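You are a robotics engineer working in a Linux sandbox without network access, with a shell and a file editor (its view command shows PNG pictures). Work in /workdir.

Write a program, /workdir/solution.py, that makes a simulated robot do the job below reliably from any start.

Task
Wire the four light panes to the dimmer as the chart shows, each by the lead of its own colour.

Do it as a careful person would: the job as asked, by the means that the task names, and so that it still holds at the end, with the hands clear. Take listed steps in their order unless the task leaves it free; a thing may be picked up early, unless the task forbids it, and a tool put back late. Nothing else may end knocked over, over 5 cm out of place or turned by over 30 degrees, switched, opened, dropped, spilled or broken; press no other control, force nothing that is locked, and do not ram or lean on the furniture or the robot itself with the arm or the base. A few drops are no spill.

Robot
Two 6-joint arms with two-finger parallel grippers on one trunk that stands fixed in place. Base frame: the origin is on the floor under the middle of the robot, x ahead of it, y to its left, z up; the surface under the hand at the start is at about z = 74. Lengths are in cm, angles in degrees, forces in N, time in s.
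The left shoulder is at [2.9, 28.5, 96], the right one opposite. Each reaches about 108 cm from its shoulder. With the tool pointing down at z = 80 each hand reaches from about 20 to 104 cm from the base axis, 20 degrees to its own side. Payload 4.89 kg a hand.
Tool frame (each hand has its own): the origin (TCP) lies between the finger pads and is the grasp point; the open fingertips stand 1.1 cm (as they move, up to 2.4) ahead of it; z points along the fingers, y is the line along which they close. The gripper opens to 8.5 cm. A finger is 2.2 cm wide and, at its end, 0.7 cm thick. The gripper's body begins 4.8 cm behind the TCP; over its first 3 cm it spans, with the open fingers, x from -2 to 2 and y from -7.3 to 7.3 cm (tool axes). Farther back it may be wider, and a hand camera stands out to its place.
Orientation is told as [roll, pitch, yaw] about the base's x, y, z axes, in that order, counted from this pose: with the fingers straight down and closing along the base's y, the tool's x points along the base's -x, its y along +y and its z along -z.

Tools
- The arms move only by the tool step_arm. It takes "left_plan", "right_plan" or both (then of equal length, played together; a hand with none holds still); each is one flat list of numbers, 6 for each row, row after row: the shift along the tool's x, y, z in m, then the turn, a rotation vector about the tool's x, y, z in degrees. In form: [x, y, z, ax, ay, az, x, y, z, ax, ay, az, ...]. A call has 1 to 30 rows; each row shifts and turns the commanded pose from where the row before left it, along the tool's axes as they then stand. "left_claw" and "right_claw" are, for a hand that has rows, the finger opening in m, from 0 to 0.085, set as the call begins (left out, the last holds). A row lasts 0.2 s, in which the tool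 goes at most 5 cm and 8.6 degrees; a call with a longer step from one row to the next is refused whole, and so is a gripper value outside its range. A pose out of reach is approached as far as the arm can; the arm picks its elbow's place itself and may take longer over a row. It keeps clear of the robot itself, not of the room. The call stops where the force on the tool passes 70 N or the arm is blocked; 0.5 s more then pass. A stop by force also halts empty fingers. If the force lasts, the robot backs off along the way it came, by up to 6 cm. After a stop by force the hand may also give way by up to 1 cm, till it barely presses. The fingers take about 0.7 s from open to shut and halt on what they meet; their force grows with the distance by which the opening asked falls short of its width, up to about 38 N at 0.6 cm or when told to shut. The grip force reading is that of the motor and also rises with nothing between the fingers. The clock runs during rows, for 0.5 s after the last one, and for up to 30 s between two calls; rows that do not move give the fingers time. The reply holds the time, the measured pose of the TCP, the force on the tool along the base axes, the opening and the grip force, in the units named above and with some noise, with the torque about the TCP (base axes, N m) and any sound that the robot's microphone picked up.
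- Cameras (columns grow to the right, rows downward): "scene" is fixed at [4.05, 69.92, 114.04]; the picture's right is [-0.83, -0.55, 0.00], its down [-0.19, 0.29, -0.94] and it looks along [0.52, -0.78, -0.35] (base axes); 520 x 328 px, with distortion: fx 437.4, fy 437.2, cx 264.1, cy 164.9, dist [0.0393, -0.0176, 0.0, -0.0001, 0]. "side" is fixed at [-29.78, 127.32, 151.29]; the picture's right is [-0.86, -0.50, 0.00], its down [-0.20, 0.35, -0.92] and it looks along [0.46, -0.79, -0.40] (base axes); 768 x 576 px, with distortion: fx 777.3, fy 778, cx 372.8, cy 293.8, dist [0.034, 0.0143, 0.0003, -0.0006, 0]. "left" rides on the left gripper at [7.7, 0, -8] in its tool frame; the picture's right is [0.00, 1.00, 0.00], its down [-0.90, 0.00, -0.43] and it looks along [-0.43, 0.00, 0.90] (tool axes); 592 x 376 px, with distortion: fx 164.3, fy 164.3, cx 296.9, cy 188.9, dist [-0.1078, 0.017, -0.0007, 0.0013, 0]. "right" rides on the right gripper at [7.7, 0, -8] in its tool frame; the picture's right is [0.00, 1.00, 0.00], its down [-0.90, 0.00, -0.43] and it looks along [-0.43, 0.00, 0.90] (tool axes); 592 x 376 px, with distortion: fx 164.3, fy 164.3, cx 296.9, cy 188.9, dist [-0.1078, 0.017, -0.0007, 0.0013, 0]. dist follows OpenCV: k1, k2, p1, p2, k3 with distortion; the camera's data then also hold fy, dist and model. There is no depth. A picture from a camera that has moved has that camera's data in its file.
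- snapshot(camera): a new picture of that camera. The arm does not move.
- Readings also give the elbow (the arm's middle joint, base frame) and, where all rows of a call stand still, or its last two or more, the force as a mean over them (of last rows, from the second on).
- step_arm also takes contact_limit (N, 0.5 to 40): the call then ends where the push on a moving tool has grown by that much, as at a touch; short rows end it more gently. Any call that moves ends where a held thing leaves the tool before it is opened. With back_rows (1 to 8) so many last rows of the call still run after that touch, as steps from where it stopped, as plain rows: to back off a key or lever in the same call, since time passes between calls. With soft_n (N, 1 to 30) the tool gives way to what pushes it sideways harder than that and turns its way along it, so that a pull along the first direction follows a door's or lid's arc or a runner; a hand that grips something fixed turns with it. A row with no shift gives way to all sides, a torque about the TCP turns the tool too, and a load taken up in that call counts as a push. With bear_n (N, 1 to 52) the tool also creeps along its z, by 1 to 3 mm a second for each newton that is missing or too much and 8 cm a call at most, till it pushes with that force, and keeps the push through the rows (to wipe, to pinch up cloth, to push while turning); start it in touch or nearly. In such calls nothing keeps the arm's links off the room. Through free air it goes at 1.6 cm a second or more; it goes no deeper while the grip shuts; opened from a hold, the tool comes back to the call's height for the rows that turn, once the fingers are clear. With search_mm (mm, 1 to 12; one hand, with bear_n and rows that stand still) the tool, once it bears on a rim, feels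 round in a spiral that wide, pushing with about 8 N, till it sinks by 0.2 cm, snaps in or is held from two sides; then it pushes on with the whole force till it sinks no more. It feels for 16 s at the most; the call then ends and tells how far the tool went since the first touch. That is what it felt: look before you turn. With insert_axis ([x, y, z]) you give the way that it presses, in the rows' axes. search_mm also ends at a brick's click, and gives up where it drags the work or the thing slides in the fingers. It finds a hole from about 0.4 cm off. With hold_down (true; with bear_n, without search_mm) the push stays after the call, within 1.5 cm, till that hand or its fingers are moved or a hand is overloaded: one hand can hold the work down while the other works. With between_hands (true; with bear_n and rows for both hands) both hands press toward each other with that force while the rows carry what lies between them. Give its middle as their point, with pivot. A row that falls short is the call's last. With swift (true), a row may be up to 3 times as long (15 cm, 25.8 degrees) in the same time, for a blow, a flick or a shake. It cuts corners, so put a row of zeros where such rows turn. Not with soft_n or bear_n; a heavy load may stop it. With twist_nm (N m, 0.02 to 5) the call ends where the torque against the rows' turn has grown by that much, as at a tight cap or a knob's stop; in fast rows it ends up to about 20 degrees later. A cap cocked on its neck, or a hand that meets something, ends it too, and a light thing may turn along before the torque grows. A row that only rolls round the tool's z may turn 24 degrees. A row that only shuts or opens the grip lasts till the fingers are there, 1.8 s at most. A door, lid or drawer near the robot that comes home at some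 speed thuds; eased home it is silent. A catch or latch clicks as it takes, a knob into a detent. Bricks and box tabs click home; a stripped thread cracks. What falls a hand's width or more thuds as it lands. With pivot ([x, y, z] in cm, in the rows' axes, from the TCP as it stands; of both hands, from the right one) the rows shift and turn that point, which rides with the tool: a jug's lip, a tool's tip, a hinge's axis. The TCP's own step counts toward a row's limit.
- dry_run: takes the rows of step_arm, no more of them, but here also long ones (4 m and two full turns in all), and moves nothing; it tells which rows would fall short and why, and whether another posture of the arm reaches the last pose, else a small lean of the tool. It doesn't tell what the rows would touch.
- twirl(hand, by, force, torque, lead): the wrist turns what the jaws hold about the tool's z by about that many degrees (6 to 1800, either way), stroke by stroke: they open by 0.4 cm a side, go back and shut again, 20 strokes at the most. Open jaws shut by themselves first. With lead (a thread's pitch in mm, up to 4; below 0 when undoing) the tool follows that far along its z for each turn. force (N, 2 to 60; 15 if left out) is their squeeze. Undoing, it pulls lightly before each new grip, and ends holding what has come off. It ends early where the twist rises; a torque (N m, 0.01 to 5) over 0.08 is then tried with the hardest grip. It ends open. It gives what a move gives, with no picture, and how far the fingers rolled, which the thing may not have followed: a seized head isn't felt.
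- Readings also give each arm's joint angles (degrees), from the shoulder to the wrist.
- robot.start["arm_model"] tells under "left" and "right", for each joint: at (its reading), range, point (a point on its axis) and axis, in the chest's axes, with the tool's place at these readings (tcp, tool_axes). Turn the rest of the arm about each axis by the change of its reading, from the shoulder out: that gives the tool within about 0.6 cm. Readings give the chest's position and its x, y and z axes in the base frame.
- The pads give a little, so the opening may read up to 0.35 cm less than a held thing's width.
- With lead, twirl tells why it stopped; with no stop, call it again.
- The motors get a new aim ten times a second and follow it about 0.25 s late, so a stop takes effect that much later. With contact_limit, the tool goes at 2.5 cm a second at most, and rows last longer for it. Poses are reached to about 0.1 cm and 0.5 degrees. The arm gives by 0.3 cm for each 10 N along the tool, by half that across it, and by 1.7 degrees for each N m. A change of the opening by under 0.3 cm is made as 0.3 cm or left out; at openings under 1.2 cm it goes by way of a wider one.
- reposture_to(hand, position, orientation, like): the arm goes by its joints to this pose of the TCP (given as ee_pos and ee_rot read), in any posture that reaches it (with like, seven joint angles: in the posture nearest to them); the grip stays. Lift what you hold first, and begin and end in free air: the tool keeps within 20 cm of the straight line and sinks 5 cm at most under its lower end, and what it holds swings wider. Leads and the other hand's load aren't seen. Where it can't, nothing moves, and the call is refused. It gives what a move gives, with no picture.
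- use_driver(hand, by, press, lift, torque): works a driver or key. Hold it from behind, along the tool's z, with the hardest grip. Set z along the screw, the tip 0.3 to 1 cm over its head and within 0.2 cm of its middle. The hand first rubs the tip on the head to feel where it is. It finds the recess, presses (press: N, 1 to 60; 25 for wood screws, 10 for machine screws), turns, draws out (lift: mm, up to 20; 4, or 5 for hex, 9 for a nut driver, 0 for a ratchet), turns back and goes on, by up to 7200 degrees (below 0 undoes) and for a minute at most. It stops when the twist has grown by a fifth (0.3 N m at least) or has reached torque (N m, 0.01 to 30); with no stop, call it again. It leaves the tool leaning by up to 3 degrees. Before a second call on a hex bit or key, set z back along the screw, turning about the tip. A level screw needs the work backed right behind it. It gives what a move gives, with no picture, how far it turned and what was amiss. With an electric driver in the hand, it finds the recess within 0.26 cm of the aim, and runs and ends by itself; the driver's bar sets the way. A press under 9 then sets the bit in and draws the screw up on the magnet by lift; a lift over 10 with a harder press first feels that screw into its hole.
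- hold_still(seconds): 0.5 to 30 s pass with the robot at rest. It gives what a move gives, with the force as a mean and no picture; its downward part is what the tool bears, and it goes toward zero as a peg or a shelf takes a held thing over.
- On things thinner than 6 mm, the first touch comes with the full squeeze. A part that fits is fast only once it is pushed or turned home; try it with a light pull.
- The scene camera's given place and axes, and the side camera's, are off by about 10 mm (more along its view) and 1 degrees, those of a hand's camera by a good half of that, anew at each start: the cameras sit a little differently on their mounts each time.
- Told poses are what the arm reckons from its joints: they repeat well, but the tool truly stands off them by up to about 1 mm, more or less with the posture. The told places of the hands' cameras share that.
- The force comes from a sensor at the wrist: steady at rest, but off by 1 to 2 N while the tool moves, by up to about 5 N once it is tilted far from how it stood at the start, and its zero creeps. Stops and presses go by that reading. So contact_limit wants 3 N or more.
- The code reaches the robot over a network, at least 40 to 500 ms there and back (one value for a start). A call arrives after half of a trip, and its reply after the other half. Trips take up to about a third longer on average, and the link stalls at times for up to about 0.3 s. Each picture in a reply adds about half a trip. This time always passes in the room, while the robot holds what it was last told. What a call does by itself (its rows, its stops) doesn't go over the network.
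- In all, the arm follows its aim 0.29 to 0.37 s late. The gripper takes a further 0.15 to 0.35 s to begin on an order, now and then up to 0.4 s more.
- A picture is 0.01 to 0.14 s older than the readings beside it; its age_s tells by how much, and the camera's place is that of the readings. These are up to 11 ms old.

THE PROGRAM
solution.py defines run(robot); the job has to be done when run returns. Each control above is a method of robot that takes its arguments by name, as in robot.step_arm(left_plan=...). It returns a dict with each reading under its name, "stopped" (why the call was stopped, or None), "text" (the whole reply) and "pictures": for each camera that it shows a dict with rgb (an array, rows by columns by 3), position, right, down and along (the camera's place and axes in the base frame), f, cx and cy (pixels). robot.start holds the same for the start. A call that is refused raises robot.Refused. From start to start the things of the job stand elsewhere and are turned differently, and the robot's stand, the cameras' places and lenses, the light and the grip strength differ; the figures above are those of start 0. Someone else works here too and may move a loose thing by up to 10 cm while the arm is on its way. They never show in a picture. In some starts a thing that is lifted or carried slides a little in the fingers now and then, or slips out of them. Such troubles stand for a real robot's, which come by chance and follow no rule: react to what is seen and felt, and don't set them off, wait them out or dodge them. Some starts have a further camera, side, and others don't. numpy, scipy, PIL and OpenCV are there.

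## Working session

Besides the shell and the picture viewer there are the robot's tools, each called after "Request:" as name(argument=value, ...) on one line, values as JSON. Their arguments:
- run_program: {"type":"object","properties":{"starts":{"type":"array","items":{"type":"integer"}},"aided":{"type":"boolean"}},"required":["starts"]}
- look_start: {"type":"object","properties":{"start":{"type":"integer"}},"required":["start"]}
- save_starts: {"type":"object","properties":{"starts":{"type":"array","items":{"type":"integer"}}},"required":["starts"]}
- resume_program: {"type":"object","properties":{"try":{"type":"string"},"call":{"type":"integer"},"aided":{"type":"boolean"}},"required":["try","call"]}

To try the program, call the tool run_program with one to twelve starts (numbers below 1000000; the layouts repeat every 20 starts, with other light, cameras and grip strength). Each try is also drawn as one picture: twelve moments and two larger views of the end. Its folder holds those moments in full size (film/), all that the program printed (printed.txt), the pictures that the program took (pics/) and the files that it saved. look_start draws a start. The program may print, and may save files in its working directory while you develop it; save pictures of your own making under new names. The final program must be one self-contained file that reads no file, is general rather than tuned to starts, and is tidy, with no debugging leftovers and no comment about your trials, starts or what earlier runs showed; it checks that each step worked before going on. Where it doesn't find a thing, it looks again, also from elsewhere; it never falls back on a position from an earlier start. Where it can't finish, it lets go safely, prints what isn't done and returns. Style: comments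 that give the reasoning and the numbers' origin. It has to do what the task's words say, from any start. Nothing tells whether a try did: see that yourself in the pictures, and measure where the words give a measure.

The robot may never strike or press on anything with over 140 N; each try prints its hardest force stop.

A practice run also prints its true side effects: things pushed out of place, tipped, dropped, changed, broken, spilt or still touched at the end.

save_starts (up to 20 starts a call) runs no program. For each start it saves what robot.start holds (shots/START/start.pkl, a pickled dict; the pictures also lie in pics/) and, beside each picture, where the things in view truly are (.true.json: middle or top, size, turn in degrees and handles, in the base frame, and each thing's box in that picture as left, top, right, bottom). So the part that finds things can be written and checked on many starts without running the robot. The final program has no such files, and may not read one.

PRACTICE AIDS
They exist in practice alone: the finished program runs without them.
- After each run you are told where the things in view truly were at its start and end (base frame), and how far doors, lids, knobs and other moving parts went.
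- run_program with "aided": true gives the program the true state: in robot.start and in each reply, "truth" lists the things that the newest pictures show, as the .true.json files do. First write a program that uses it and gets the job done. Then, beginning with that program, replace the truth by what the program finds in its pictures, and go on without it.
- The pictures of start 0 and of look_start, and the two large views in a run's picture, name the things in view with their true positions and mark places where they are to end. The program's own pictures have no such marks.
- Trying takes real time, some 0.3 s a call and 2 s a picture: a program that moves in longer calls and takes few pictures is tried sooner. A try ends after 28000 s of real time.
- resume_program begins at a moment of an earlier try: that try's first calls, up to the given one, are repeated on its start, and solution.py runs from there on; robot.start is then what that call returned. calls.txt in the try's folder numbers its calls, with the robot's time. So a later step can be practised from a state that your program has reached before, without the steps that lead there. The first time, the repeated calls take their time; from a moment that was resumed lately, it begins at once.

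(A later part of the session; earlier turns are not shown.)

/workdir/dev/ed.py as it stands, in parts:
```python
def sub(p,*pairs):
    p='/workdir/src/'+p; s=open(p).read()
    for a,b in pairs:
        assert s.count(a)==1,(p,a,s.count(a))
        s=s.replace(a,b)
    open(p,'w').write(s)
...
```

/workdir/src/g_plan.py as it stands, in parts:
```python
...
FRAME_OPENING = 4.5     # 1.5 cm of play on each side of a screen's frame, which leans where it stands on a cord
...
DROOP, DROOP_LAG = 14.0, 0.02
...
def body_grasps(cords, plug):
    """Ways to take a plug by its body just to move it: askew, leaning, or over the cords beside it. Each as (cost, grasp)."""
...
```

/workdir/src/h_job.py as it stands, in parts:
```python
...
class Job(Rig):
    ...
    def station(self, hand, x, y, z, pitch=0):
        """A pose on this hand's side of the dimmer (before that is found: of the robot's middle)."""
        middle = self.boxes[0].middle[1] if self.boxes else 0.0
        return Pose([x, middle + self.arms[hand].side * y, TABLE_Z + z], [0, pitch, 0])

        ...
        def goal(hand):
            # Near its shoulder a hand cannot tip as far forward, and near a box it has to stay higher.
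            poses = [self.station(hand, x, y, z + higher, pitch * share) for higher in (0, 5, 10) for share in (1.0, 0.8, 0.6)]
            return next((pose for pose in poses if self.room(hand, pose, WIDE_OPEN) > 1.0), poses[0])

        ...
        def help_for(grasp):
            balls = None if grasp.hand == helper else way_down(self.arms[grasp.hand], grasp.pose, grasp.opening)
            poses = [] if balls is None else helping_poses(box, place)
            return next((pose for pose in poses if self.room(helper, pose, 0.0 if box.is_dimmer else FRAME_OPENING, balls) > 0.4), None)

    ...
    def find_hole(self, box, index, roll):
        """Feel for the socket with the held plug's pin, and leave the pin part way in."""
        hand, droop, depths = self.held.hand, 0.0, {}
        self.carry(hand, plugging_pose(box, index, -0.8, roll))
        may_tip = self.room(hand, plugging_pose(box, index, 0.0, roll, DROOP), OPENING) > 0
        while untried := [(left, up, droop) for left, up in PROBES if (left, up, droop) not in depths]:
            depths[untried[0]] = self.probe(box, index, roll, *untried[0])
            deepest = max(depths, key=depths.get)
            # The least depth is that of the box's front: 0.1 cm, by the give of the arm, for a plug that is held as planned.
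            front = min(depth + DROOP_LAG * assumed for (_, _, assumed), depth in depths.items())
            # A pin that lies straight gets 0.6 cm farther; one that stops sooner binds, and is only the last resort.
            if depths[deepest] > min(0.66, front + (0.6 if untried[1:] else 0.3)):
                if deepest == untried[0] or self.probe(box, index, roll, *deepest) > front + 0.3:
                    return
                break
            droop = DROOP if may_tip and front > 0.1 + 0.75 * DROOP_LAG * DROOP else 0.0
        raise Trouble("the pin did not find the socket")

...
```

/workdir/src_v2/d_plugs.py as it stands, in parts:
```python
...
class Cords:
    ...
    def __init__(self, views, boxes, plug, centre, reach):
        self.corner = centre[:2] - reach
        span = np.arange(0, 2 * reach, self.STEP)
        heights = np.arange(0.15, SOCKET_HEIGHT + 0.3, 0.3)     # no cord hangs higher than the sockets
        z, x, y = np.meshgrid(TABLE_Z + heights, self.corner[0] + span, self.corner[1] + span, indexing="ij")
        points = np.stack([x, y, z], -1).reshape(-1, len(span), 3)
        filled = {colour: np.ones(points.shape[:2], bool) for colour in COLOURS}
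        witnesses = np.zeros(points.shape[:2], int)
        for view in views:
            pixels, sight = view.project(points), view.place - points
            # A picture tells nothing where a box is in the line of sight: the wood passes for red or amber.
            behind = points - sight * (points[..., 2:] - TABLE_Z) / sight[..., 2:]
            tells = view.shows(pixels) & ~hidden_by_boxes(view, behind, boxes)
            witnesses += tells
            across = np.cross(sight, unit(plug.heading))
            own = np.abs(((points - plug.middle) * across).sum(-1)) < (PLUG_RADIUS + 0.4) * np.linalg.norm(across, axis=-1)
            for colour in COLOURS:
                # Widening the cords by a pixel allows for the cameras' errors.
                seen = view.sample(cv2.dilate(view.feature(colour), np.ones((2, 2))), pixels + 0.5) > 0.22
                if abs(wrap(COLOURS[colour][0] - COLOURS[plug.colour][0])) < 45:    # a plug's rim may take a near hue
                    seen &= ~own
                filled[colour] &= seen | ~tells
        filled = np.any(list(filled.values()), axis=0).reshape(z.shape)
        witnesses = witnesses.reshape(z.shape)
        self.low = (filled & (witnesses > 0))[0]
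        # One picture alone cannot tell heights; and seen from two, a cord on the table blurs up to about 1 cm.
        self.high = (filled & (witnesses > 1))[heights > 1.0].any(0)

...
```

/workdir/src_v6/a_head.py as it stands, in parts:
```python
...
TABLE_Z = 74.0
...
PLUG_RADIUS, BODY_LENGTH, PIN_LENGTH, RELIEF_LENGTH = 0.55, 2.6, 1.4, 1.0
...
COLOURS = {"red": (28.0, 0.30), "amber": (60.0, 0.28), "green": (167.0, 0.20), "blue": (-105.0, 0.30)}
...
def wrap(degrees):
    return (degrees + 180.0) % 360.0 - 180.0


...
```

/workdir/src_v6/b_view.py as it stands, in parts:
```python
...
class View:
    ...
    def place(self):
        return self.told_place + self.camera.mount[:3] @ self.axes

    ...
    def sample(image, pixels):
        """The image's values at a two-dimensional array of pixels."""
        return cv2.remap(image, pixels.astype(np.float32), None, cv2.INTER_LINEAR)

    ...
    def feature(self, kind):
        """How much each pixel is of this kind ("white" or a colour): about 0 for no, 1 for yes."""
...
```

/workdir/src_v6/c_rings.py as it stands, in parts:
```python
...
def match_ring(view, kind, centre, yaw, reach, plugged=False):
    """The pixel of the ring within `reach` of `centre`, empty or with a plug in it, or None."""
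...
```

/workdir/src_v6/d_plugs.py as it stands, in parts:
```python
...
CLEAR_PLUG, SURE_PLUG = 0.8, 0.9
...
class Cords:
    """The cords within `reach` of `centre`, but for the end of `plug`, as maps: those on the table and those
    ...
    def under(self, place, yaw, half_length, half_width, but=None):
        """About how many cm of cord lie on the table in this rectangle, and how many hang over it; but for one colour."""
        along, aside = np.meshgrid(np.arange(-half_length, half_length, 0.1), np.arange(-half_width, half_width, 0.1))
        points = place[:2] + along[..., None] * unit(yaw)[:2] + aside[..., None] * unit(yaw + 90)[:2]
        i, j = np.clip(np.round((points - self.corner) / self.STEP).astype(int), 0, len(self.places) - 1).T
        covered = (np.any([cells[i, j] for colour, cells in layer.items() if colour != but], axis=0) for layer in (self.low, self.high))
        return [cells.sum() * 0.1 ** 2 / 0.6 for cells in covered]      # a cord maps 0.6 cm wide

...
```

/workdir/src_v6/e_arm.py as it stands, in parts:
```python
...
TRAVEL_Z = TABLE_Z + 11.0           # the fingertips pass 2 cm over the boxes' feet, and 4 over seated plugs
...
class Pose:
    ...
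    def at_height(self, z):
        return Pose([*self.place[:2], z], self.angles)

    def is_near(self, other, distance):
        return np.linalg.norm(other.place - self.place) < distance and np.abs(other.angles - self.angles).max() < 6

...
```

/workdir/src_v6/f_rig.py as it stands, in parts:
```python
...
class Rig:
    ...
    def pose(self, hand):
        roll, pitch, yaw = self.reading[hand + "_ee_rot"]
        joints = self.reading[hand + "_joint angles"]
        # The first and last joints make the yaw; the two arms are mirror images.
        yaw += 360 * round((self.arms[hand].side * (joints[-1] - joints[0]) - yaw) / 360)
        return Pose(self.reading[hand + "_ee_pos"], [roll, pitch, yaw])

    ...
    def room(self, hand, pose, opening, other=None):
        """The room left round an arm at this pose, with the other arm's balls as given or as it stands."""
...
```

Request:
resume_program(try="035_start134", call=254)

```text
start 134: the program ran to its end; ended at 674 s after 16 calls; force stops 0; side effects: none; picture: runs/040_start134/film.png
truly, at the start (base frame, cm): green lead middle [50.9, -23.6, 74.2]; green plug middle [42.8, -11.5, 74.5], turned 71.0 degrees; green plug middle [47.2, -9.5, 74.5], turned 27.0 degrees; amber lead middle [38.3, 15.4, 74.2]; amber plug middle [35.7, 1.1, 74.5], turned 12.0 degrees; amber plug middle [40.5, 1.0, 74.5], turned 4.0 degrees; red lead middle [50.5, 15.6, 74.2]; red plug middle [50.1, 1.1, 74.5], turned 27.0 degrees; red plug middle [54.9, 1.8, 74.5], turned 14.0 degrees; blue lead middle [34.1, -28.9, 74.2]; blue plug middle [32.8, -14.4, 74.5], turned 147.0 degrees; blue plug middle [37.6, -14.8, 74.5], turned -1.0 degrees; red and blue screen middle [60.3, -23.1, 84.0], turned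 -86.0 degrees; green and amber screen middle [65.3, 23.9, 83.9], turned -88.0 degrees; dimmer middle [64.7, 0.0, 77.3], turned -87.0 degrees; wiring chart middle [82.0, -3.5, 91.3], turned -84.0 degrees
truly, at the end (base frame, cm): green lead middle [45.9, 11.9, 74.4]; green plug middle [32.7, -3.2, 74.6], turned 124.0 degrees; green plug middle [33.9, 25.1, 74.6], turned -84.0 degrees; amber lead middle [41.4, 18.6, 74.8]; amber plug middle [35.6, 1.3, 74.6], turned 175.0 degrees; amber plug middle [59.9, 18.5, 78.2], turned -128.0 degrees; red lead middle [47.5, -1.9, 74.9]; red plug middle [46.0, 1.6, 74.6], turned -127.0 degrees; red plug middle [55.0, -18.4, 78.2], turned 92.0 degrees; blue lead middle [37.5, -31.2, 75.0]; blue plug middle [32.8, -14.4, 74.6], turned 4.0 degrees; blue plug middle [56.0, -28.5, 78.2], turned 82.0 degrees; red and blue screen middle [61.1, -22.9, 83.9], turned -85.0 degrees; dimmer middle [64.7, 0.0, 77.3], turned -87.0 degrees; wiring chart middle [82.0, -3.5, 91.3], turned -84.0 degrees
rooms [np.float64(1.74), np.float64(1.66), np.float64(1.53), np.float64(0.4), np.float64(0.26), np.float64(0.13)]
> find_hole (Box(red [56.63,-23.23,78.26] 6.1 []) 0 0.00)
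  #2 L 13r [53.59,-18.40,80.06] [0.2,-0.4,6.2] F[0.2,-0.4,0.2] {'cl': 11}     depth 0.45
  #3 L 2r [52.71,-18.54,80.09] [0.1,-0.4,6.2] F[1.1,-0.1,0.6]       depth -0.44
  #5 L 2r [52.48,-18.59,79.80] [0.4,-14.1,5.9] F[0.8,-0.2,0.1] {'cl': 8}      depth -0.49
  #6 L 13r [53.84,-18.41,79.87] [-0.1,-14.3,6.0] F[-4.6,0.7,3.5] {'cl': 11}      depth 0.88
> push_home (Box(red [56.63,-23.23,78.26] 6.1 []) 0 0.00)
  #7 L 3r [53.86,-18.41,79.90] [0.0,-13.6,6.1] F[-9.5,2.1,2.2]       depth 0.88
  #8 L 3r [53.89,-18.41,79.90] [-0.1,-13.5,6.1] F[-11.3,1.3,2.2]       depth 0.91
  #9 L 3r [53.96,-18.39,79.89] [-0.2,-14.2,6.0] F[-12.9,-0.1,2.3]       depth 1.00
  #10 L 3r [54.05,-18.40,79.89] [0.1,-13.8,6.2] F[-15.8,-0.4,2.0]       depth 1.08
  #11 L 2r [54.06,-18.36,79.82] [-0.1,-15.5,6.1] F[-14.2,-0.9,0.9]       depth 1.14
  #12 L 3r [54.47,-18.34,79.80] [0.1,-15.9,6.0] F[-10.2,0.3,1.6]   heard: snap     depth 1.56
  #13 L 1r [54.48,-18.26,79.71] [0.4,-15.9,5.8] F[-6.9,0.5,-0.9] g2.24 {'left_claw': 0.022} 
  #14 L 4r [53.28,-18.43,82.15] [0.3,-16.4,6.0] F[0.8,-0.5,-0.3] g2.24  
  #15 R 3r [58.39,-28.86,85.70] [-8.4,-32.4,63.6] F[-0.2,-0.4,-0.6] g0.0  
  #16 L 1r [50.36,-18.80,84.45] [0.3,-16.4,6.0] F[0.9,-0.9,-0.2] g2.24
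```

Request:
resume_program(try="035_start68", call=709)

```text
start 68: the program ran to its end; ended at 1562 s after 17 calls; force stops 0; side effects: none; picture: runs/041_start68/film.png
truly, at the start (base frame, cm): green lead middle [36.8, -25.5, 74.4]; green plug middle [42.1, -12.0, 74.5], turned 156.0 degrees; green plug middle [45.9, -14.2, 74.6], turned -25.0 degrees; amber lead middle [50.8, 10.0, 74.2]; amber plug middle [41.1, -0.9, 74.5], turned -26.0 degrees; amber plug middle [45.2, -3.5, 74.5], turned -28.0 degrees; red lead middle [41.3, 28.6, 74.2]; red plug middle [40.6, 14.0, 74.5], turned 21.0 degrees; red plug middle [45.4, 14.6, 74.5], turned 12.0 degrees; blue lead middle [35.6, -26.8, 74.3]; blue plug middle [27.0, -14.8, 74.5], turned 117.0 degrees; blue plug middle [31.3, -13.1, 74.5], turned 22.0 degrees; lantern roof middle [72.5, 44.5, 75.6], turned -90.0 degrees; green and amber screen middle [56.6, 24.1, 84.0], turned -77.0 degrees; brass thumb nut middle [60.5, 40.0, 74.7], turned 90.0 degrees; roof rest middle [72.5, 44.5, 74.6], turned -90.0 degrees
truly, at the end (base frame, cm): green lead middle [43.4, 8.4, 76.6]; green plug middle [49.5, 27.1, 78.2], turned -72.0 degrees; green plug middle [54.1, 3.0, 78.2], turned 79.0 degrees; amber lead middle [43.3, 5.8, 76.0]; amber plug middle [52.4, 17.4, 78.2], turned 124.0 degrees; amber plug middle [52.3, -6.0, 78.2], turned 87.0 degrees; red lead middle [45.2, -2.5, 77.5]; red plug middle [54.7, -19.2, 78.2], turned -92.0 degrees; red plug middle [55.0, 7.5, 78.2], turned 80.0 degrees; blue lead middle [45.3, -13.5, 76.1]; blue plug middle [54.6, -29.4, 78.2], turned -90.0 degrees; blue plug middle [53.2, -1.5, 78.2], turned 80.0 degrees; dimmer middle [59.2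, -0.3, 77.3], turned -101.0 degrees; green and amber screen middle [56.4, 23.9, 83.9], turned -74.0 degrees; wiring chart middle [78.1, -10.1, 91.3], turned -88.0 degrees; red and blue screen middle [60.4, -24.5, 83.9], turned -91.0 degrees
rooms [np.float64(1.75), np.float64(1.66), np.float64(1.53), np.float64(0.4), np.float64(0.26), np.float64(0.13)]
> find_hole (Box(white [54.60,0.64,78.27] -11.0 []) 2 -0.00)
  #2 R 12r [51.75,-1.16,80.19] [0.0,0.9,-11.2] F[-2.1,-1.3,0.2] {'cl': 11}     depth 0.47
  #3 R 2r [50.87,-1.01,80.18] [0.0,0.1,-11.2] F[0.4,-0.4,0.3]       depth -0.40
  #5 R 14r [51.95,-1.23,79.80] [-0.3,-13.9,-11.1] F[-3.3,-1.1,-0.2] {'cl': 11}      depth 0.89
> push_home (Box(white [54.60,0.64,78.27] -11.0 []) 2 -0.00)
  #6 R 3r [51.95,-1.26,79.80] [-0.1,-14.0,-10.6] F[-7.8,-0.7,0.4]       depth 0.90
  #7 R 3r [52.02,-1.25,79.80] [-0.1,-13.9,-11.2] F[-11.5,-2.4,1.7]       depth 0.96
  #8 R 3r [52.05,-1.26,79.80] [0.0,-13.8,-11.1] F[-13.7,-0.6,1.3]       depth 0.99
  #9 R 3r [52.09,-1.27,79.80] [0.0,-13.7,-11.0] F[-17.1,0.2,2.0]       depth 1.03
  #10 R 2r [52.17,-1.33,79.72] [0.2,-15.5,-10.8] F[-14.9,0.6,1.7]       depth 1.17
  #11 R 4r [52.38,-1.34,79.82] [0.1,-13.0,-10.8] F[-11.2,1.3,-0.4]       depth 1.31
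  #12 R 3r [52.40,-1.34,79.83] [-0.1,-12.3,-11.0] F[-17.7,0.9,0.7]       depth 1.31
  #13 R 3r [52.51,-1.30,79.74] [-0.1,-13.9,-12.5] F[-8.9,0.8,-1.0]   heard: snap     depth 1.45
  #14 R 1r [52.69,-1.44,79.77] [0.1,-14.0,-12.4] F[-6.3,-1.8,1.2] g2.28 {'right_claw': 0.022} 
  #15 R 4r [51.56,-1.12,82.22] [0.2,-14.3,-12.6] F[1.4,-0.9,0.1] g2.24  
  #16 L 3r [61.28,4.55,85.27] [-23.7,0.0,-11.1] F[-0.9,-0.4,1.6] g0.0  
  #17 R 1r [48.60,-0.56,84.51] [0.3,-14.4,-12.6] F[2.1,-1.8,0.1] g2.24
```

```bash
cd /workdir && PYTHONPATH=dev python - <<'E'
from ed import *
sub('h_job.py',
('''            droop = DROOP if may_tip and front > 0.1 + 0.75 * DROOP_LAG * DROOP else 0.0
''','''            # Past 9 degrees' worth of lag the plug is taken to droop, and the hand tips forward to level it.
            droop = DROOP if may_tip and front > 0.1 + 9 * DROOP_LAG else 0.0
'''))
E
awk 'length > 125 {print FILENAME":"FNR": "$0}' src/*.py
```

```text
src/d_plugs.py:121:     out, left = np.meshgrid(np.arange(0.4, 2.0, 0.15), np.arange(-box.width / 2 - 0.2, box.width / 2 + 0.3, 0.1), indexing="ij")
src/d_plugs.py:162:             seen = {colour: view.sample(cv2.dilate(view.feature(colour), np.ones((2, 2))), pixels + 0.5) > 0.22 for colour in COLOURS}
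src/d_plugs.py:167:                 own = np.abs(((points - plug.middle) * across).sum(-1)) < (PLUG_RADIUS + 0.4) * np.linalg.norm(across, axis=-1)
src/d_plugs.py:169:                 if plug and abs(wrap(COLOURS[colour][0] - COLOURS[plug.colour][0])) < 45:   # a plug's rim may take a near hue
src/d_plugs.py:177:         self.high = {colour: (cells & (witnesses.reshape(z.shape) > 1))[heights > 1.0].any(0) for colour, cells in filled.items()}
src/d_plugs.py:185:         covered = (np.any([cells[i, j] for colour, cells in layer.items() if colour != but], axis=0) for layer in (self.low, self.high))
src/e_arm.py:107:     """The least distance from these balls to blocks, each given as (from, to) in: behind the origin, to its left, above the table."""
src/f_rig.py:90:         lowest = TABLE_Z if start.at_height(goal.place[2]).is_near(goal, 1.0) else TRAVEL_Z     # straight up or down needs no height
src/g_plan.py:69:     """Ways to take a plug by its body just to move it: askew, leaning, or over the cords beside it. Each as (cost, grasp)."""
src/g_plan.py:87:         cost = 0.5 + length / 20 + 6 * max(0.0, scatter - 0.25) + sum(cords.under(middle, heading, 1.5, 2.1, but=plug.colour))
src/h_job.py:54:             poses = [self.station(hand, x, y, z + higher, pitch * share) for higher in (0, 5, 10) for share in (1.0, 0.8, 0.6)]
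src/h_job.py:148:         return any(match_ring(view, box.kinds[index], box.socket(index), box.yaw, 1.0) is not None for view in self.views[:2])
src/h_job.py:186:             clear = [plug for plug in plugs if plug.score > (SURE_PLUG if colour in self.covered else CLEAR_PLUG)][:len(sockets)]
src/h_job.py:211:         leashes = [(socket, 38 if grasp.plug.score > CLEAR_PLUG else np.linalg.norm(grasp.pose.place - socket) + 2) for socket in seated]
src/h_job.py:225:                 choices.append((cost + abs(turn) / 40 + max(cords.under(plug.middle, plug.heading, 4.0, 3.5)) / 2, plug, pose))
src/h_job.py:291:                     reached = min(range(first, last + 1), key=lambda k: np.linalg.norm(steps[k].place - self.pose(hand).place))
src/h_job.py:352:             return next((pose for pose in poses if self.room(helper, pose, 0.0 if box.is_dimmer else FRAME_OPENING, balls) > 0.4), None)
src/h_job.py:355:         choices = [(cost + np.linalg.norm(plug.middle - place) / 5, grasp) for plug in self.plugs[colour] if plug.score > CLEAR_PLUG
src/h_job.py:356:                    for cost, grasp in body_grasps(Cords(self.views, self.boxes, plug.middle, 7.0, plug), plug) if help_for(grasp)]
```

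```bash
cd /workdir && PYTHONPATH=dev python - <<'E'
from ed import *
sub('d_plugs.py',
('''    out, left = np.meshgrid(np.arange(0.4, 2.0, 0.15), np.arange(-box.width / 2 - 0.2, box.width / 2 + 0.3, 0.1), indexing="ij")
''','''    half = box.width / 2 + 0.2
    out, left = np.meshgrid(np.arange(0.4, 2.0, 0.15), np.arange(-half, half + 0.1, 0.1), indexing="ij")
'''),
('''            seen = {colour: view.sample(cv2.dilate(view.feature(colour), np.ones((2, 2))), pixels + 0.5) > 0.22 for colour in COLOURS}
''','''            seen = {colour: view.sample(cv2.dilate(view.feature(colour), np.ones((2, 2))), pixels + 0.5) > 0.22
                    for colour in COLOURS}
'''),
('''                own = np.abs(((points - plug.middle) * across).sum(-1)) < (PLUG_RADIUS + 0.4) * np.linalg.norm(across, axis=-1)
''','''                off_axis = np.abs(((points - plug.middle) * across).sum(-1))
                own = off_axis < (PLUG_RADIUS + 0.4) * np.linalg.norm(across, axis=-1)
'''),
('''                if plug and abs(wrap(COLOURS[colour][0] - COLOURS[plug.colour][0])) < 45:   # a plug's rim may take a near hue
''','''                # A plug's rim may take a near hue.
                if plug and abs(wrap(COLOURS[colour][0] - COLOURS[plug.colour][0])) < 45:
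'''),
('''        self.high = {colour: (cells & (witnesses.reshape(z.shape) > 1))[heights > 1.0].any(0) for colour, cells in filled.items()}
        self.all = {colour: cells[0] | (cells & (witnesses.reshape(z.shape) > 2)).any(0) for colour, cells in filled.items()}
''','''        witnesses = witnesses.reshape(z.shape)
        self.high = {colour: (cells & (witnesses > 1))[heights > 1.0].any(0) for colour, cells in filled.items()}
        self.all = {colour: cells[0] | (cells & (witnesses > 2)).any(0) for colour, cells in filled.items()}
'''),
('''        covered = (np.any([cells[i, j] for colour, cells in layer.items() if colour != but], axis=0) for layer in (self.low, self.high))
''','''        covered = (np.any([cells[i, j] for colour, cells in layer.items() if colour != but], axis=0)
                   for layer in (self.low, self.high))
'''))
sub('e_arm.py',
('''    """The least distance from these balls to blocks, each given as (from, to) in: behind the origin, to its left, above the table."""
''','''    """The least distance from these balls to blocks. A block is two corners, each told as: behind
    the origin, to its left, above the table."""
'''))
sub('f_rig.py',
('''        lowest = TABLE_Z if start.at_height(goal.place[2]).is_near(goal, 1.0) else TRAVEL_Z     # straight up or down needs no height
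''','''        # A way straight up or down needs no height.
        lowest = TABLE_Z if start.at_height(goal.place[2]).is_near(goal, 1.0) else TRAVEL_Z
'''))
sub('g_plan.py',
('''    """Ways to take a plug by its body just to move it: askew, leaning, or over the cords beside it. Each as (cost, grasp)."""
''','''    """Ways to take a plug by its body just to move it: askew, leaning, or over the cords beside it.
    Each as (cost, grasp)."""
'''),
('''        cost = 0.5 + length / 20 + 6 * max(0.0, scatter - 0.25) + sum(cords.under(middle, heading, 1.5, 2.1, but=plug.colour))
''','''        others = sum(cords.under(middle, heading, 1.5, 2.1, but=plug.colour))
        cost = 0.5 + length / 20 + 6 * max(0.0, scatter - 0.25) + others
'''))
sub('h_job.py',
('''            poses = [self.station(hand, x, y, z + higher, pitch * share) for higher in (0, 5, 10) for share in (1.0, 0.8, 0.6)]
''','''            poses = [self.station(hand, x, y, z + higher, pitch * share)
                     for higher in (0, 5, 10) for share in (1.0, 0.8, 0.6)]
'''),
('''        return any(match_ring(view, box.kinds[index], box.socket(index), box.yaw, 1.0) is not None for view in self.views[:2])
''','''        return any(match_ring(view, box.kinds[index], box.socket(index), box.yaw, 1.0) is not None
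                   for view in self.views[:2])
'''),
('''            clear = [plug for plug in plugs if plug.score > (SURE_PLUG if colour in self.covered else CLEAR_PLUG)][:len(sockets)]
''','''            bar = SURE_PLUG if colour in self.covered else CLEAR_PLUG
            clear = [plug for plug in plugs if plug.score > bar][:len(sockets)]
'''),
('''        leashes = [(socket, 38 if grasp.plug.score > CLEAR_PLUG else np.linalg.norm(grasp.pose.place - socket) + 2) for socket in seated]
''','''        leashes = [(socket, 38 if grasp.plug.score > CLEAR_PLUG else np.linalg.norm(grasp.pose.place - socket) + 2)
                   for socket in seated]
'''),
('''                choices.append((cost + abs(turn) / 40 + max(cords.under(plug.middle, plug.heading, 4.0, 3.5)) / 2, plug, pose))
''','''                clutter = max(cords.under(plug.middle, plug.heading, 4.0, 3.5))
                choices.append((cost + abs(turn) / 40 + clutter / 2, plug, pose))
'''),
('''                    reached = min(range(first, last + 1), key=lambda k: np.linalg.norm(steps[k].place - self.pose(hand).place))
''','''                    here = self.pose(hand).place
                    reached = min(range(first, last + 1), key=lambda k: np.linalg.norm(steps[k].place - here))
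'''),
('''            return next((pose for pose in poses if self.room(helper, pose, 0.0 if box.is_dimmer else FRAME_OPENING, balls) > 0.4), None)
''','''            opening = 0.0 if box.is_dimmer else FRAME_OPENING
            return next((pose for pose in poses if self.room(helper, pose, opening, balls) > 0.4), None)
'''),
('''        choices = [(cost + np.linalg.norm(plug.middle - place) / 5, grasp) for plug in self.plugs[colour] if plug.score > CLEAR_PLUG
                   for cost, grasp in body_grasps(Cords(self.views, self.boxes, plug.middle, 7.0, plug), plug) if help_for(grasp)]
''','''        choices = [(cost + np.linalg.norm(plug.middle - place) / 5, grasp)
                   for plug in self.plugs[colour] if plug.score > CLEAR_PLUG
                   for cost, grasp in body_grasps(Cords(self.views, self.boxes, plug.middle, 7.0, plug), plug)
                   if help_for(grasp)]
'''))
E
awk 'length > 125 {print FILENAME":"FNR": "length}' src/*.py; dev/mk.sh dev/dbg.py
```

```text
(no output)
```

Request:
run_program(starts=[200,201,202,203,204,205,206,207,208,209,210,214])

```text
start 200: the program ran to its end; ended at 2501 s after 1216 calls; force stops 1, the hardest at 70 N; side effects: none; picture: runs/042_start200/film.png
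truly, at the start (base frame, cm): green lead middle [50.3, -19.3, 74.3]; green plug middle [45.2, -5.6, 74.5], turned -157.0 degrees; green plug middle [50.0, -4.9, 74.5], turned -173.0 degrees; amber lead middle [41.4, 29.2, 74.2]; amber plug middle [34.2, 16.6, 74.5], turned -8.0 degrees; amber plug middle [38.7, 14.9, 74.5], turned -16.0 degrees; red lead middle [43.6, 16.9, 74.2]; red plug middle [41.2, 2.5, 74.5], turned 38.0 degrees; red plug middle [45.4, 4.8, 74.5], turned 40.0 degrees; blue lead middle [44.3, -23.5, 74.3]; blue plug middle [35.6, -11.8, 74.5], turned 27.0 degrees; blue plug middle [40.0, -9.7, 74.5], turned 25.0 degrees; red and blue screen middle [64.3, -23.9, 83.9], turned -85.0 degrees; green and amber screen middle [65.6, 23.7, 83.9], turned -90.0 degrees; dimmer middle [64.1, -0.5, 77.3], turned -91.0 degrees; brass thumb nut middle [65.5, 40.0, 74.7], turned 90.0 degrees
truly, at the end (base frame, cm): green lead middle [53.4, 8.3, 76.8]; green plug middle [59.9, 28.8, 78.2], turned 88.0 degrees; green plug middle [58.6, 2.0, 78.2], turned 87.0 degrees; amber lead middle [52.8, 4.3, 76.0]; amber plug middle [58.2, -7.1, 78.2], turned -96.0 degrees; amber plug middle [59.9, 18.6, 78.2], turned -179.0 degrees; red lead middle [46.8, -5.8, 75.7]; red plug middle [58.1, -19.4, 78.2], turned 100.0 degrees; red plug middle [58.7, 6.6, 78.2], turned -88.0 degrees; blue lead middle [52.8, -13.4, 77.2]; blue plug middle [59.1, -29.5, 78.2], turned -85.0 degrees; blue plug middle [58.4, -2.6, 78.2], turned 88.0 degrees
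#204 take: the fingers shut to 0.0 cm, which is not the plug's width
#283 find_hole: the pin did not find the socket
#287 carry: a cord holds the hand back
#391 find_hole: the pin did not find the socket
#394 carry: a cord holds the hand back
#396 carry: a cord holds the hand back
#545 hold_box: the hold did not build up
#674 take: the fingers shut to 0.0 cm, which is not the plug's width
#752 find_hole: the pin did not find the socket
#795 carry: a cord holds the hand back
#814 carry: a cord holds the hand back
#834 carry: a cord holds the hand back
#853 carry: a cord holds the hand back
#872 take: the fingers shut to 0.0 cm, which is not the plug's width
#933 find_hole: the pin did not find the socket
#937 carry: a cord holds the hand back
#959 take: the fingers shut to 0.0 cm, which is not the plug's width
All four panes are wired as the chart shows.
calls 1216 real 2470

start 201: the program ran to its end; ended at 911 s after 458 calls; force stops 0; side effects: none; picture: runs/042_start201/film.png
truly, at the start (base frame, cm): green lead middle [42.3, -21.2, 74.3]; green plug middle [45.2, -7.3, 74.5], turned 158.0 degrees; green plug middle [50.0, -8.4, 74.5], turned -15.0 degrees; amber lead middle [25.0, 18.3, 74.1]; amber plug middle [29.0, 4.3, 74.5], turned -155.0 degrees; amber plug middle [33.3, 6.4, 74.5], turned -155.0 degrees; red lead middle [44.5, 23.8, 74.2]; red plug middle [43.1, 9.3, 74.5], turned 18.0 degrees; red plug middle [47.9, 9.6, 74.5], turned 9.0 degrees; blue lead middle [38.0, -16.1, 74.3]; blue plug middle [35.1, -1.9, 74.5], turned -178.0 degrees; blue plug middle [39.8, -1.6, 74.5], turned -177.0 degrees; green and amber screen middle [60.1, 23.0, 83.9], turned -95.0 degrees; red and blue screen middle [58.4, -23.3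, 83.9], turned -85.0 degrees; wiring chart middle [79.7, 3.8, 91.3], turned -97.0 degrees; brass thumb nut middle [60.5, 40.0, 74.7], turned 90.0 degrees
truly, at the end (base frame, cm): green lead middle [42.8, 16.5, 75.5]; green plug middle [54.8, 28.6, 78.2], turned 83.0 degrees; green plug middle [54.2, 2.0, 78.2], turned 91.0 degrees; amber lead middle [41.5, 5.8, 75.8]; amber plug middle [54.3, -7.2, 78.2], turned 105.0 degrees; amber plug middle [53.9, 18.4, 78.2], turned -96.0 degrees; red lead middle [41.0, -7.0, 76.0]; red plug middle [52.3, -18.7, 78.2], turned 93.0 degrees; red plug middle [54.0, 6.6, 78.2], turned 94.0 degrees; blue lead middle [42.7, -15.5, 75.8]; blue plug middle [54.3, -2.6, 78.2], turned 90.0 degrees; blue plug middle [53.2, -28.8, 78.2], turned 91.0 degrees
All four panes are wired as the chart shows.
calls 458 real 868

start 202: the program ran to its end; ended at 1129 s after 522 calls; force stops 0; side effects: none; picture: runs/042_start202/film.png
truly, at the start (base frame, cm): green lead middle [43.0, -26.3, 74.3]; green plug middle [46.3, -12.2, 74.5], turned 158.0 degrees; green plug middle [50.7, -13.9, 74.5], turned 156.0 degrees; amber lead middle [37.0, 20.1, 74.3]; amber plug middle [28.5, 8.0, 74.5], turned 155.0 degrees; amber plug middle [33.2, 6.2, 74.5], turned 159.0 degrees; red lead middle [42.8, 15.1, 74.2]; red plug middle [40.5, 0.7, 74.5], turned 4.0 degrees; red plug middle [45.3, 0.7, 74.5], turned 10.0 degrees; blue lead middle [39.9, -23.7, 74.3]; blue plug middle [29.9, -13.0, 74.5], turned 34.0 degrees; blue plug middle [34.0, -10.4, 74.5], turned 34.0 degrees; red and blue screen middle [61.0, -24.0, 83.9], turned -90.0 degrees; green and amber screen middle [56.0, 24.8, 83.9], turned -100.0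 degrees; wiring chart middle [77.0, 8.6, 91.3], turned -91.0 degrees; brass thumb nut middle [60.5, 40.0, 74.7], turned 90.0 degrees
truly, at the end (base frame, cm): green lead middle [40.8, 18.7, 76.4]; green plug middle [51.1, 30.8, 78.2], turned 79.0 degrees; green plug middle [52.0, 3.1, 78.2], turned 87.0 degrees; amber lead middle [38.8, 7.2, 75.8]; amber plug middle [51.6, -6.0, 78.2], turned -98.0 degrees; amber plug middle [49.5, 20.7, 78.2], turned -104.0 degrees; red lead middle [41.2, -5.9, 75.9]; red plug middle [55.3, -18.9, 78.2], turned -96.0 degrees; red plug middle [52.1, 7.7, 78.2], turned 92.0 degrees; blue lead middle [47.6, -19.7, 76.2]; blue plug middle [51.8, -1.5, 78.2], turned 92.0 degrees; blue plug middle [55.2, -29.1, 78.2], turned -91.0 degrees
All four panes are wired as the chart shows.
calls 522 real 1034

start 203: the program ran to its end; ended at 1533 s after 630 calls; force stops 0; side effects: none; picture: runs/042_start203/film.png
truly, at the start (base frame, cm): green lead middle [41.9, -18.9, 74.2]; green plug middle [40.2, -4.4, 74.5], turned 143.0 degrees; green plug middle [45.0, -4.6, 74.5], turned 2.0 degrees; amber lead middle [38.5, 22.4, 74.3]; amber plug middle [31.2, 9.6, 74.5], turned 151.0 degrees; amber plug middle [36.2, 8.2, 74.5], turned 162.0 degrees; red lead middle [46.1, 24.7, 74.2]; red plug middle [43.2, 10.6, 74.5], turned 3.0 degrees; red plug middle [47.9, 10.2, 74.5], turned 2.0 degrees; blue lead middle [31.6, -25.6, 74.2]; blue plug middle [31.0, -11.1, 74.5], turned 144.0 degrees; blue plug middle [35.8, -11.7, 74.5], turned -4.0 degrees; red and blue screen middle [58.2, -24.3, 83.9], turned -88.0 degrees; wiring chart middle [80.2, -4.8, 91.3], turned -102.0 degrees; green and amber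 screen middle [57.7, 23.8, 83.9], turned -96.0 degrees; dimmer middle [58.5, -0.4, 77.3], turned -92.0 degrees
truly, at the end (base frame, cm): green lead middle [40.5, 14.1, 76.3]; green plug middle [52.4, 29.3, 78.2], turned -87.0 degrees; green plug middle [52.9, 1.9, 78.2], turned -86.0 degrees; amber lead middle [45.0, 6.7, 77.6]; amber plug middle [52.8, -7.3, 78.2], turned -92.0 degrees; amber plug middle [51.4, 19.2, 78.2], turned -95.0 degrees; red lead middle [40.1, -6.4, 75.6]; red plug middle [52.4, -19.4, 78.2], turned -147.0 degrees; red plug middle [53.1, 6.5, 78.2], turned 91.0 degrees; blue lead middle [40.3, -16.3, 75.8]; blue plug middle [52.9, -2.7, 78.2], turned 86.0 degrees; blue plug middle [52.6, -29.6, 78.2], turned -23.0 degrees
#298 carry: a cord holds the hand back
#318 carry: a cord holds the hand back
#403 find_hole: the pin did not find the socket
#406 carry: a cord holds the hand back
#407 carry: a cord holds the hand back
#536 carry: a cord holds the hand back
#555 carry: a cord holds the hand back
All four panes are wired as the chart shows.
calls 630 real 1333

start 204: the program ran to its end; ended at 966 s after 491 calls; force stops 0; side effects: none; picture: runs/042_start204/film.png
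truly, at the start (base frame, cm): green lead middle [41.4, -29.3, 74.3]; green plug middle [42.1, -14.8, 74.5], turned -11.0 degrees; green plug middle [46.8, -15.7, 74.5], turned -7.0 degrees; amber lead middle [39.4, 14.3, 74.2]; amber plug middle [29.8, 3.5, 74.5], turned -6.0 degrees; amber plug middle [33.7, 0.8, 74.5], turned -16.0 degrees; red lead middle [44.8, 19.6, 74.3]; red plug middle [40.0, 5.9, 74.6], turned -25.0 degrees; red plug middle [44.7, 5.0, 74.5], turned -7.0 degrees; blue lead middle [39.2, -31.8, 74.4]; blue plug middle [33.0, -18.5, 74.5], turned 38.0 degrees; blue plug middle [37.7, -17.5, 74.6], turned 10.0 degrees; green and amber screen middle [57.7, 23.7, 83.9], turned -84.0 degrees; red and blue screen middle [57.1, -23.5, 83.9], turned -103.0 degrees; brass thumb nut middle [60.5, 40.0, 74.7], turned 90.0 degrees; dimmer middle [60.5, 0.7, 77.3], turned -87.0 degrees
truly, at the end (base frame, cm): green lead middle [41.0, 12.6, 75.5]; green plug middle [51.5, 28.2, 78.2], turned -81.0 degrees; green plug middle [54.7, 2.7, 78.2], turned -79.0 degrees; amber lead middle [41.7, 4.7, 75.6]; amber plug middle [55.1, -6.4, 78.2], turned -89.0 degrees; amber plug middle [52.6, 18.0, 78.2], turned 98.0 degrees; red lead middle [44.1, -3.8, 76.3]; red plug middle [54.5, 7.3, 78.2], turned -89.0 degrees; red plug middle [52.6, -17.2, 78.2], turned -105.0 degrees; blue lead middle [46.3, -9.7, 75.7]; blue plug middle [55.0, -1.8, 78.2], turned -87.0 degrees; blue plug middle [50.3, -27.1, 78.2], turned 78.0 degrees
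#358 carry: a cord holds the hand back
All four panes are wired as the chart shows.
calls 491 real 1029

start 205: the program ran to its end; ended at 869 s after 453 calls; force stops 0; side effects: none; picture: runs/042_start205/film.png
truly, at the start (base frame, cm): green lead middle [45.7, -25.3, 74.2]; green plug middle [38.9, -13.3, 74.5], turned -164.0 degrees; green plug middle [42.8, -10.6, 74.5], turned 36.0 degrees; amber lead middle [41.0, 15.0, 74.2]; amber plug middle [31.6, 3.9, 74.5], turned -18.0 degrees; amber plug middle [35.7, 1.5, 74.5], turned -26.0 degrees; red lead middle [52.3, 21.6, 74.2]; red plug middle [49.2, 7.3, 74.5], turned 47.0 degrees; red plug middle [54.0, 7.1, 74.5], turned 0.0 degrees; blue lead middle [23.8, -25.9, 73.9]; blue plug middle [25.8, -11.5, 74.5], turned -18.0 degrees; blue plug middle [30.4, -13.0, 74.5], turned -18.0 degrees; green and amber screen middle [56.1, 24.9, 84.0], turned -67.0 degrees; red and blue screen middle [58.4, -23.4, 83.9], turned -88.0 degrees; wiring chart middle [77.9, -9.4, 91.3], turned -89.0 degrees; dimmer middle [61.0, 0.0, 77.3], turned -90.0 degrees
truly, at the end (base frame, cm): green lead middle [39.6, 13.4, 75.8]; green plug middle [49.0, 27.3, 78.2], turned -64.0 degrees; green plug middle [55.3, 2.3, 78.2], turned -89.0 degrees; amber lead middle [42.8, 1.6, 75.8]; amber plug middle [55.3, -6.9, 78.2], turned -89.0 degrees; amber plug middle [52.7, 17.8, 78.2], turned 97.0 degrees; red lead middle [41.9, -2.7, 75.8]; red plug middle [52.6, -18.4, 78.2], turned -92.0 degrees; red plug middle [55.3, 6.9, 78.2], turned 94.0 degrees; blue lead middle [41.6, -15.1, 75.8]; blue plug middle [55.4, -2.3, 78.2], turned 76.0 degrees; blue plug middle [52.9, -28.6, 78.2], turned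 -88.0 degrees
All four panes are wired as the chart shows.
calls 453 real 878

start 206: the program ran to its end; ended at 1427 s after 669 calls; force stops 0; side effects: none; picture: runs/042_start206/film.png
truly, at the start (base frame, cm): green lead middle [48.5, -19.1, 74.3]; green plug middle [47.3, -5.6, 74.6], turned -109.0 degrees; green plug middle [52.1, -4.2, 74.6], turned -178.0 degrees; amber lead middle [36.8, 27.0, 74.2]; amber plug middle [34.6, 12.6, 74.5], turned 14.0 degrees; amber plug middle [39.4, 12.6, 74.5], turned 5.0 degrees; red lead middle [48.0, 26.5, 74.2]; red plug middle [45.5, 12.1, 74.5], turned 13.0 degrees; red plug middle [50.3, 12.1, 74.5], turned 5.0 degrees; blue lead middle [48.9, -7.6, 74.2]; blue plug middle [38.4, 2.5, 74.5], turned 37.0 degrees; blue plug middle [42.3, 5.4, 74.5], turned 42.0 degrees; green and amber screen middle [63.4, 24.4, 83.9], turned -103.0 degrees; red and blue screen middle [61.6, -23.9, 83.9], turned -98.0 degrees; brass thumb nut middle [65.5, 40.0, 74.7], turned 90.0 degrees; brass thumb nut middle [60.0, 43.0, 74.7], turned 90.0 degrees
truly, at the end (base frame, cm): green lead middle [45.8, 18.8, 75.8]; green plug middle [59.0, 30.6, 78.2], turned 72.0 degrees; green plug middle [56.8, 3.1, 78.2], turned 84.0 degrees; amber lead middle [44.1, 8.2, 75.7]; amber plug middle [55.9, -6.1, 78.2], turned -97.0 degrees; amber plug middle [56.8, 20.7, 78.2], turned 159.0 degrees; red lead middle [47.7, 20.1, 74.9]; red plug middle [45.0, 10.7, 74.6], turned -152.0 degrees; red plug middle [57.2, 7.6, 78.2], turned 97.0 degrees; blue lead middle [51.4, -11.3, 76.4]; blue plug middle [56.4, -1.5, 78.2], turned 86.0 degrees; blue plug middle [55.3, -28.2, 78.2], turned -92.0 degrees
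Giving up: no plug was found that can be taken
Not done: the red lead in its pane's socket.
calls 669 real 1154

start 207: the program ran to its end; ended at 995 s after 489 calls; force stops 0; side effects: none; picture: runs/042_start207/film.png
truly, at the start (base frame, cm): green lead middle [35.0, -25.4, 74.3]; green plug middle [39.4, -11.8, 74.5], turned 160.0 degrees; green plug middle [43.9, -13.5, 74.5], turned 145.0 degrees; amber lead middle [25.5, 28.4, 74.2]; amber plug middle [28.0, 14.0, 74.5], turned -161.0 degrees; amber plug middle [32.5, 15.7, 74.5], turned -161.0 degrees; red lead middle [52.7, 18.1, 74.2]; red plug middle [46.5, 5.0, 74.5], turned -2.0 degrees; red plug middle [51.1, 3.6, 74.5], turned -12.0 degrees; blue lead middle [33.3, -18.5, 74.2]; blue plug middle [30.8, -3.6, 74.5], turned 175.0 degrees; blue plug middle [35.5, -4.7, 74.5], turned 0.0 degrees; green and amber screen middle [57.0, 22.8, 84.0], turned -79.0 degrees; red and blue screen middle [53.1, -23.7, 83.9], turned -91.0 degrees; wiring chart middle [78.8, -8.1, 91.3], turned -79.0 degrees; brass thumb nut middle [60.5, 40.0, 74.7], turned 90.0 degrees
truly, at the end (base frame, cm): green lead middle [39.2, 12.8, 75.7]; green plug middle [50.3, 26.8, 78.2], turned 98.0 degrees; green plug middle [53.7, 1.8, 78.2], turned 69.0 degrees; amber lead middle [39.5, 4.5, 75.9]; amber plug middle [52.9, -7.4, 78.2], turned -100.0 degrees; amber plug middle [52.2, 16.8, 78.2], turned -107.0 degrees; red lead middle [38.4, -5.0, 75.6]; red plug middle [47.5, -18.6, 78.2], turned -165.0 degrees; red plug middle [54.1, 6.3, 78.2], turned 88.0 degrees; blue lead middle [41.0, -14.7, 77.0]; blue plug middle [53.3, -2.8, 78.2], turned 86.0 degrees; blue plug middle [47.3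, -28.7, 78.2], turned 96.0 degrees
All four panes are wired as the chart shows.
calls 489 real 908

start 208: the program ran to its end; ended at 1655 s after 718 calls; force stops 0; side effects: none; picture: runs/042_start208/film.png
truly, at the start (base frame, cm): green lead middle [36.8, -25.5, 74.4]; green plug middle [42.1, -12.0, 74.5], turned 156.0 degrees; green plug middle [45.9, -14.2, 74.6], turned -25.0 degrees; amber lead middle [50.8, 10.0, 74.2]; amber plug middle [41.1, -0.9, 74.5], turned -26.0 degrees; amber plug middle [45.2, -3.5, 74.5], turned -28.0 degrees; red lead middle [41.3, 28.6, 74.2]; red plug middle [40.6, 14.0, 74.5], turned 21.0 degrees; red plug middle [45.4, 14.6, 74.5], turned 12.0 degrees; blue lead middle [35.6, -26.8, 74.3]; blue plug middle [27.0, -14.8, 74.5], turned 117.0 degrees; blue plug middle [31.3, -13.1, 74.5], turned 22.0 degrees; green and amber screen middle [56.6, 24.1, 84.0], turned -77.0 degrees; red and blue screen middle [60.4, -24.5, 83.9], turned -91.0 degrees; wiring chart middle [78.1, -10.1, 91.3], turned -88.0 degrees; brass thumb nut middle [60.5, 40.0, 74.7], turned 90.0 degrees
truly, at the end (base frame, cm): green lead middle [42.6, 9.4, 76.7]; green plug middle [49.8, 27.6, 78.2], turned 100.0 degrees; green plug middle [53.9, 2.9, 78.2], turned 80.0 degrees; amber lead middle [39.4, 5.1, 75.9]; amber plug middle [52.3, -6.1, 78.2], turned -102.0 degrees; amber plug middle [52.2, 17.7, 78.2], turned 108.0 degrees; red lead middle [42.4, -4.5, 76.0]; red plug middle [54.8, -19.2, 78.2], turned -104.0 degrees; red plug middle [54.6, 7.5, 78.2], turned 80.0 degrees; blue lead middle [46.4, -11.4, 76.4]; blue plug middle [53.0, -1.6, 78.2], turned 79.0 degrees; blue plug middle [54.5, -29.4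, 78.2], turned 89.0 degrees
#302 take: something is in the way of the fingers
#319 carry: a cord holds the hand back
#337 carry: the right hand has no free way
#337 carry: the right hand has no free way
#337 carry: the right hand has no free way
#350 aim: the plug is covered, or not where it was
#608 carry: a cord holds the hand back
#627 carry: a cord holds the hand back
All four panes are wired as the chart shows.
calls 718 real 1591

start 209: the program ran to its end; ended at 921 s after 461 calls; force stops 0; side effects: none; picture: runs/042_start209/film.png
truly, at the start (base frame, cm): green lead middle [45.4, -21.9, 74.2]; green plug middle [42.7, -7.5, 74.5], turned 146.0 degrees; green plug middle [47.5, -7.4, 74.5], turned 5.0 degrees; amber lead middle [28.0, 23.8, 74.3]; amber plug middle [28.0, 8.6, 74.5], turned 12.0 degrees; amber plug middle [31.0, 10.7, 74.5], turned -172.0 degrees; red lead middle [34.6, 17.3, 74.2]; red plug middle [38.8, 3.4, 74.5], turned 28.0 degrees; red plug middle [43.1, 5.4, 74.5], turned 32.0 degrees; blue lead middle [23.1, -15.2, 72.9]; blue plug middle [26.9, -1.2, 74.5], turned -28.0 degrees; blue plug middle [31.1, -3.7, 74.5], turned -27.0 degrees; green and amber screen middle [59.7, 23.3, 83.9], turned -93.0 degrees; red and blue screen middle [56.2, -23.2, 83.9], turned -83.0 degrees; brass thumb nut middle [60.5, 40.0, 74.7], turned 90.0 degrees; brass thumb nut middle [55.0, 43.0, 74.7], turned 90.0 degrees
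truly, at the end (base frame, cm): green lead middle [41.6, 15.0, 75.8]; green plug middle [54.2, 28.6, 78.2], turned 85.0 degrees; green plug middle [54.1, 2.0, 78.2], turned -88.0 degrees; amber lead middle [41.2, 6.0, 75.8]; amber plug middle [54.0, -7.2, 78.2], turned -105.0 degrees; amber plug middle [53.7, 18.5, 78.2], turned -97.0 degrees; red lead middle [42.4, -3.3, 76.5]; red plug middle [49.9, -18.9, 78.2], turned -84.0 degrees; red plug middle [54.1, 6.6, 78.2], turned 88.0 degrees; blue lead middle [40.2, -15.7, 75.8]; blue plug middle [54.0, -2.6, 78.2], turned 82.0 degrees; blue plug middle [51.2, -29.0, 78.2], turned -83.0 degrees
All four panes are wired as the chart shows.
calls 461 real 880

start 210: the program ran to its end; ended at 1347 s after 568 calls; force stops 0; side effects: none; picture: runs/042_start210/film.png
truly, at the start (base frame, cm): green lead middle [44.1, -24.3, 74.2]; green plug middle [39.0, -10.7, 74.5], turned 167.0 degrees; green plug middle [43.7, -9.8, 74.5], turned -172.0 degrees; amber lead middle [24.6, 15.1, 74.1]; amber plug middle [25.7, 0.9, 74.5], turned -167.0 degrees; amber plug middle [31.2, 1.7, 74.5], turned -162.0 degrees; red lead middle [41.5, 16.0, 74.2]; red plug middle [41.2, 1.4, 74.5], turned 22.0 degrees; red plug middle [45.9, 2.1, 74.5], turned 14.0 degrees; blue lead middle [31.3, -26.5, 74.2]; blue plug middle [30.2, -12.0, 74.5], turned 146.0 degrees; blue plug middle [35.0, -12.4, 74.5], turned -2.0 degrees; red and blue screen middle [56.4, -26.3, 84.0], turned -116.0 degrees; green and amber screen middle [61.0, 24.0, 83.9], turned -90.0 degrees; wiring chart middle [74.5, -8.3, 91.3], turned -92.0 degrees; brass thumb nut middle [60.5, 40.0, 74.7], turned 90.0 degrees
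truly, at the end (base frame, cm): green lead middle [42.2, 15.6, 75.5]; green plug middle [55.3, 29.1, 78.2], turned -83.0 degrees; green plug middle [53.4, 1.4, 78.2], turned 87.0 degrees; amber lead middle [42.2, 5.8, 75.9]; amber plug middle [54.2, -7.8, 78.2], turned -87.0 degrees; amber plug middle [55.3, 18.9, 78.2], turned -91.0 degrees; red lead middle [40.4, -5.2, 75.7]; red plug middle [53.3, -19.1, 78.2], turned 68.0 degrees; red plug middle [53.1, 6.0, 78.2], turned 96.0 degrees; blue lead middle [38.8, -13.4, 75.8]; blue plug middle [53.9, -3.2, 78.2], turned 91.0 degrees; blue plug middle [48.8, -28.2, 78.2], turned 62.0 degrees
All four panes are wired as the chart shows.
calls 568 real 1116

start 214: the program ran to its end; ended at 1155 s after 539 calls; force stops 0; side effects: none; picture: runs/042_start214/film.png
truly, at the start (base frame, cm): green lead middle [50.9, -23.6, 74.2]; green plug middle [42.8, -11.5, 74.5], turned 71.0 degrees; green plug middle [47.2, -9.5, 74.5], turned 27.0 degrees; amber lead middle [38.3, 15.4, 74.2]; amber plug middle [35.7, 1.1, 74.5], turned 12.0 degrees; amber plug middle [40.5, 1.0, 74.5], turned 4.0 degrees; red lead middle [50.5, 15.6, 74.2]; red plug middle [50.1, 1.1, 74.5], turned 27.0 degrees; red plug middle [54.9, 1.7, 74.5], turned 14.0 degrees; blue lead middle [34.0, -28.9, 74.2]; blue plug middle [32.8, -14.4, 74.5], turned 147.0 degrees; blue plug middle [37.6, -14.8, 74.5], turned -1.0 degrees; red and blue screen middle [60.3, -23.2, 84.0], turned -86.0 degrees; green and amber screen middle [65.3, 23.9, 83.9], turned -88.0 degrees; brass thumb nut middle [65.5, 40.0, 74.7], turned 90.0 degrees; lantern roof middle [77.5, 44.5, 75.6], turned -90.0 degrees
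truly, at the end (base frame, cm): green lead middle [50.7, 12.1, 76.4]; green plug middle [59.5, 28.7, 78.2], turned -83.0 degrees; green plug middle [58.9, 2.0, 78.2], turned 95.0 degrees; amber lead middle [47.2, 5.9, 75.4]; amber plug middle [59.5, -7.2, 78.2], turned 95.0 degrees; amber plug middle [59.9, 18.5, 78.2], turned -135.0 degrees; red lead middle [43.9, -5.0, 75.6]; red plug middle [54.1, -18.5, 78.2], turned 102.0 degrees; red plug middle [58.6, 6.6, 78.2], turned 95.0 degrees; blue lead middle [44.5, -15.2, 75.9]; blue plug middle [59.2, -2.6, 78.2], turned 88.0 degrees; blue plug middle [54.9, -28.7, 78.2], turned -77.0 degrees
All four panes are wired as the chart shows.
calls 539 real 997
```

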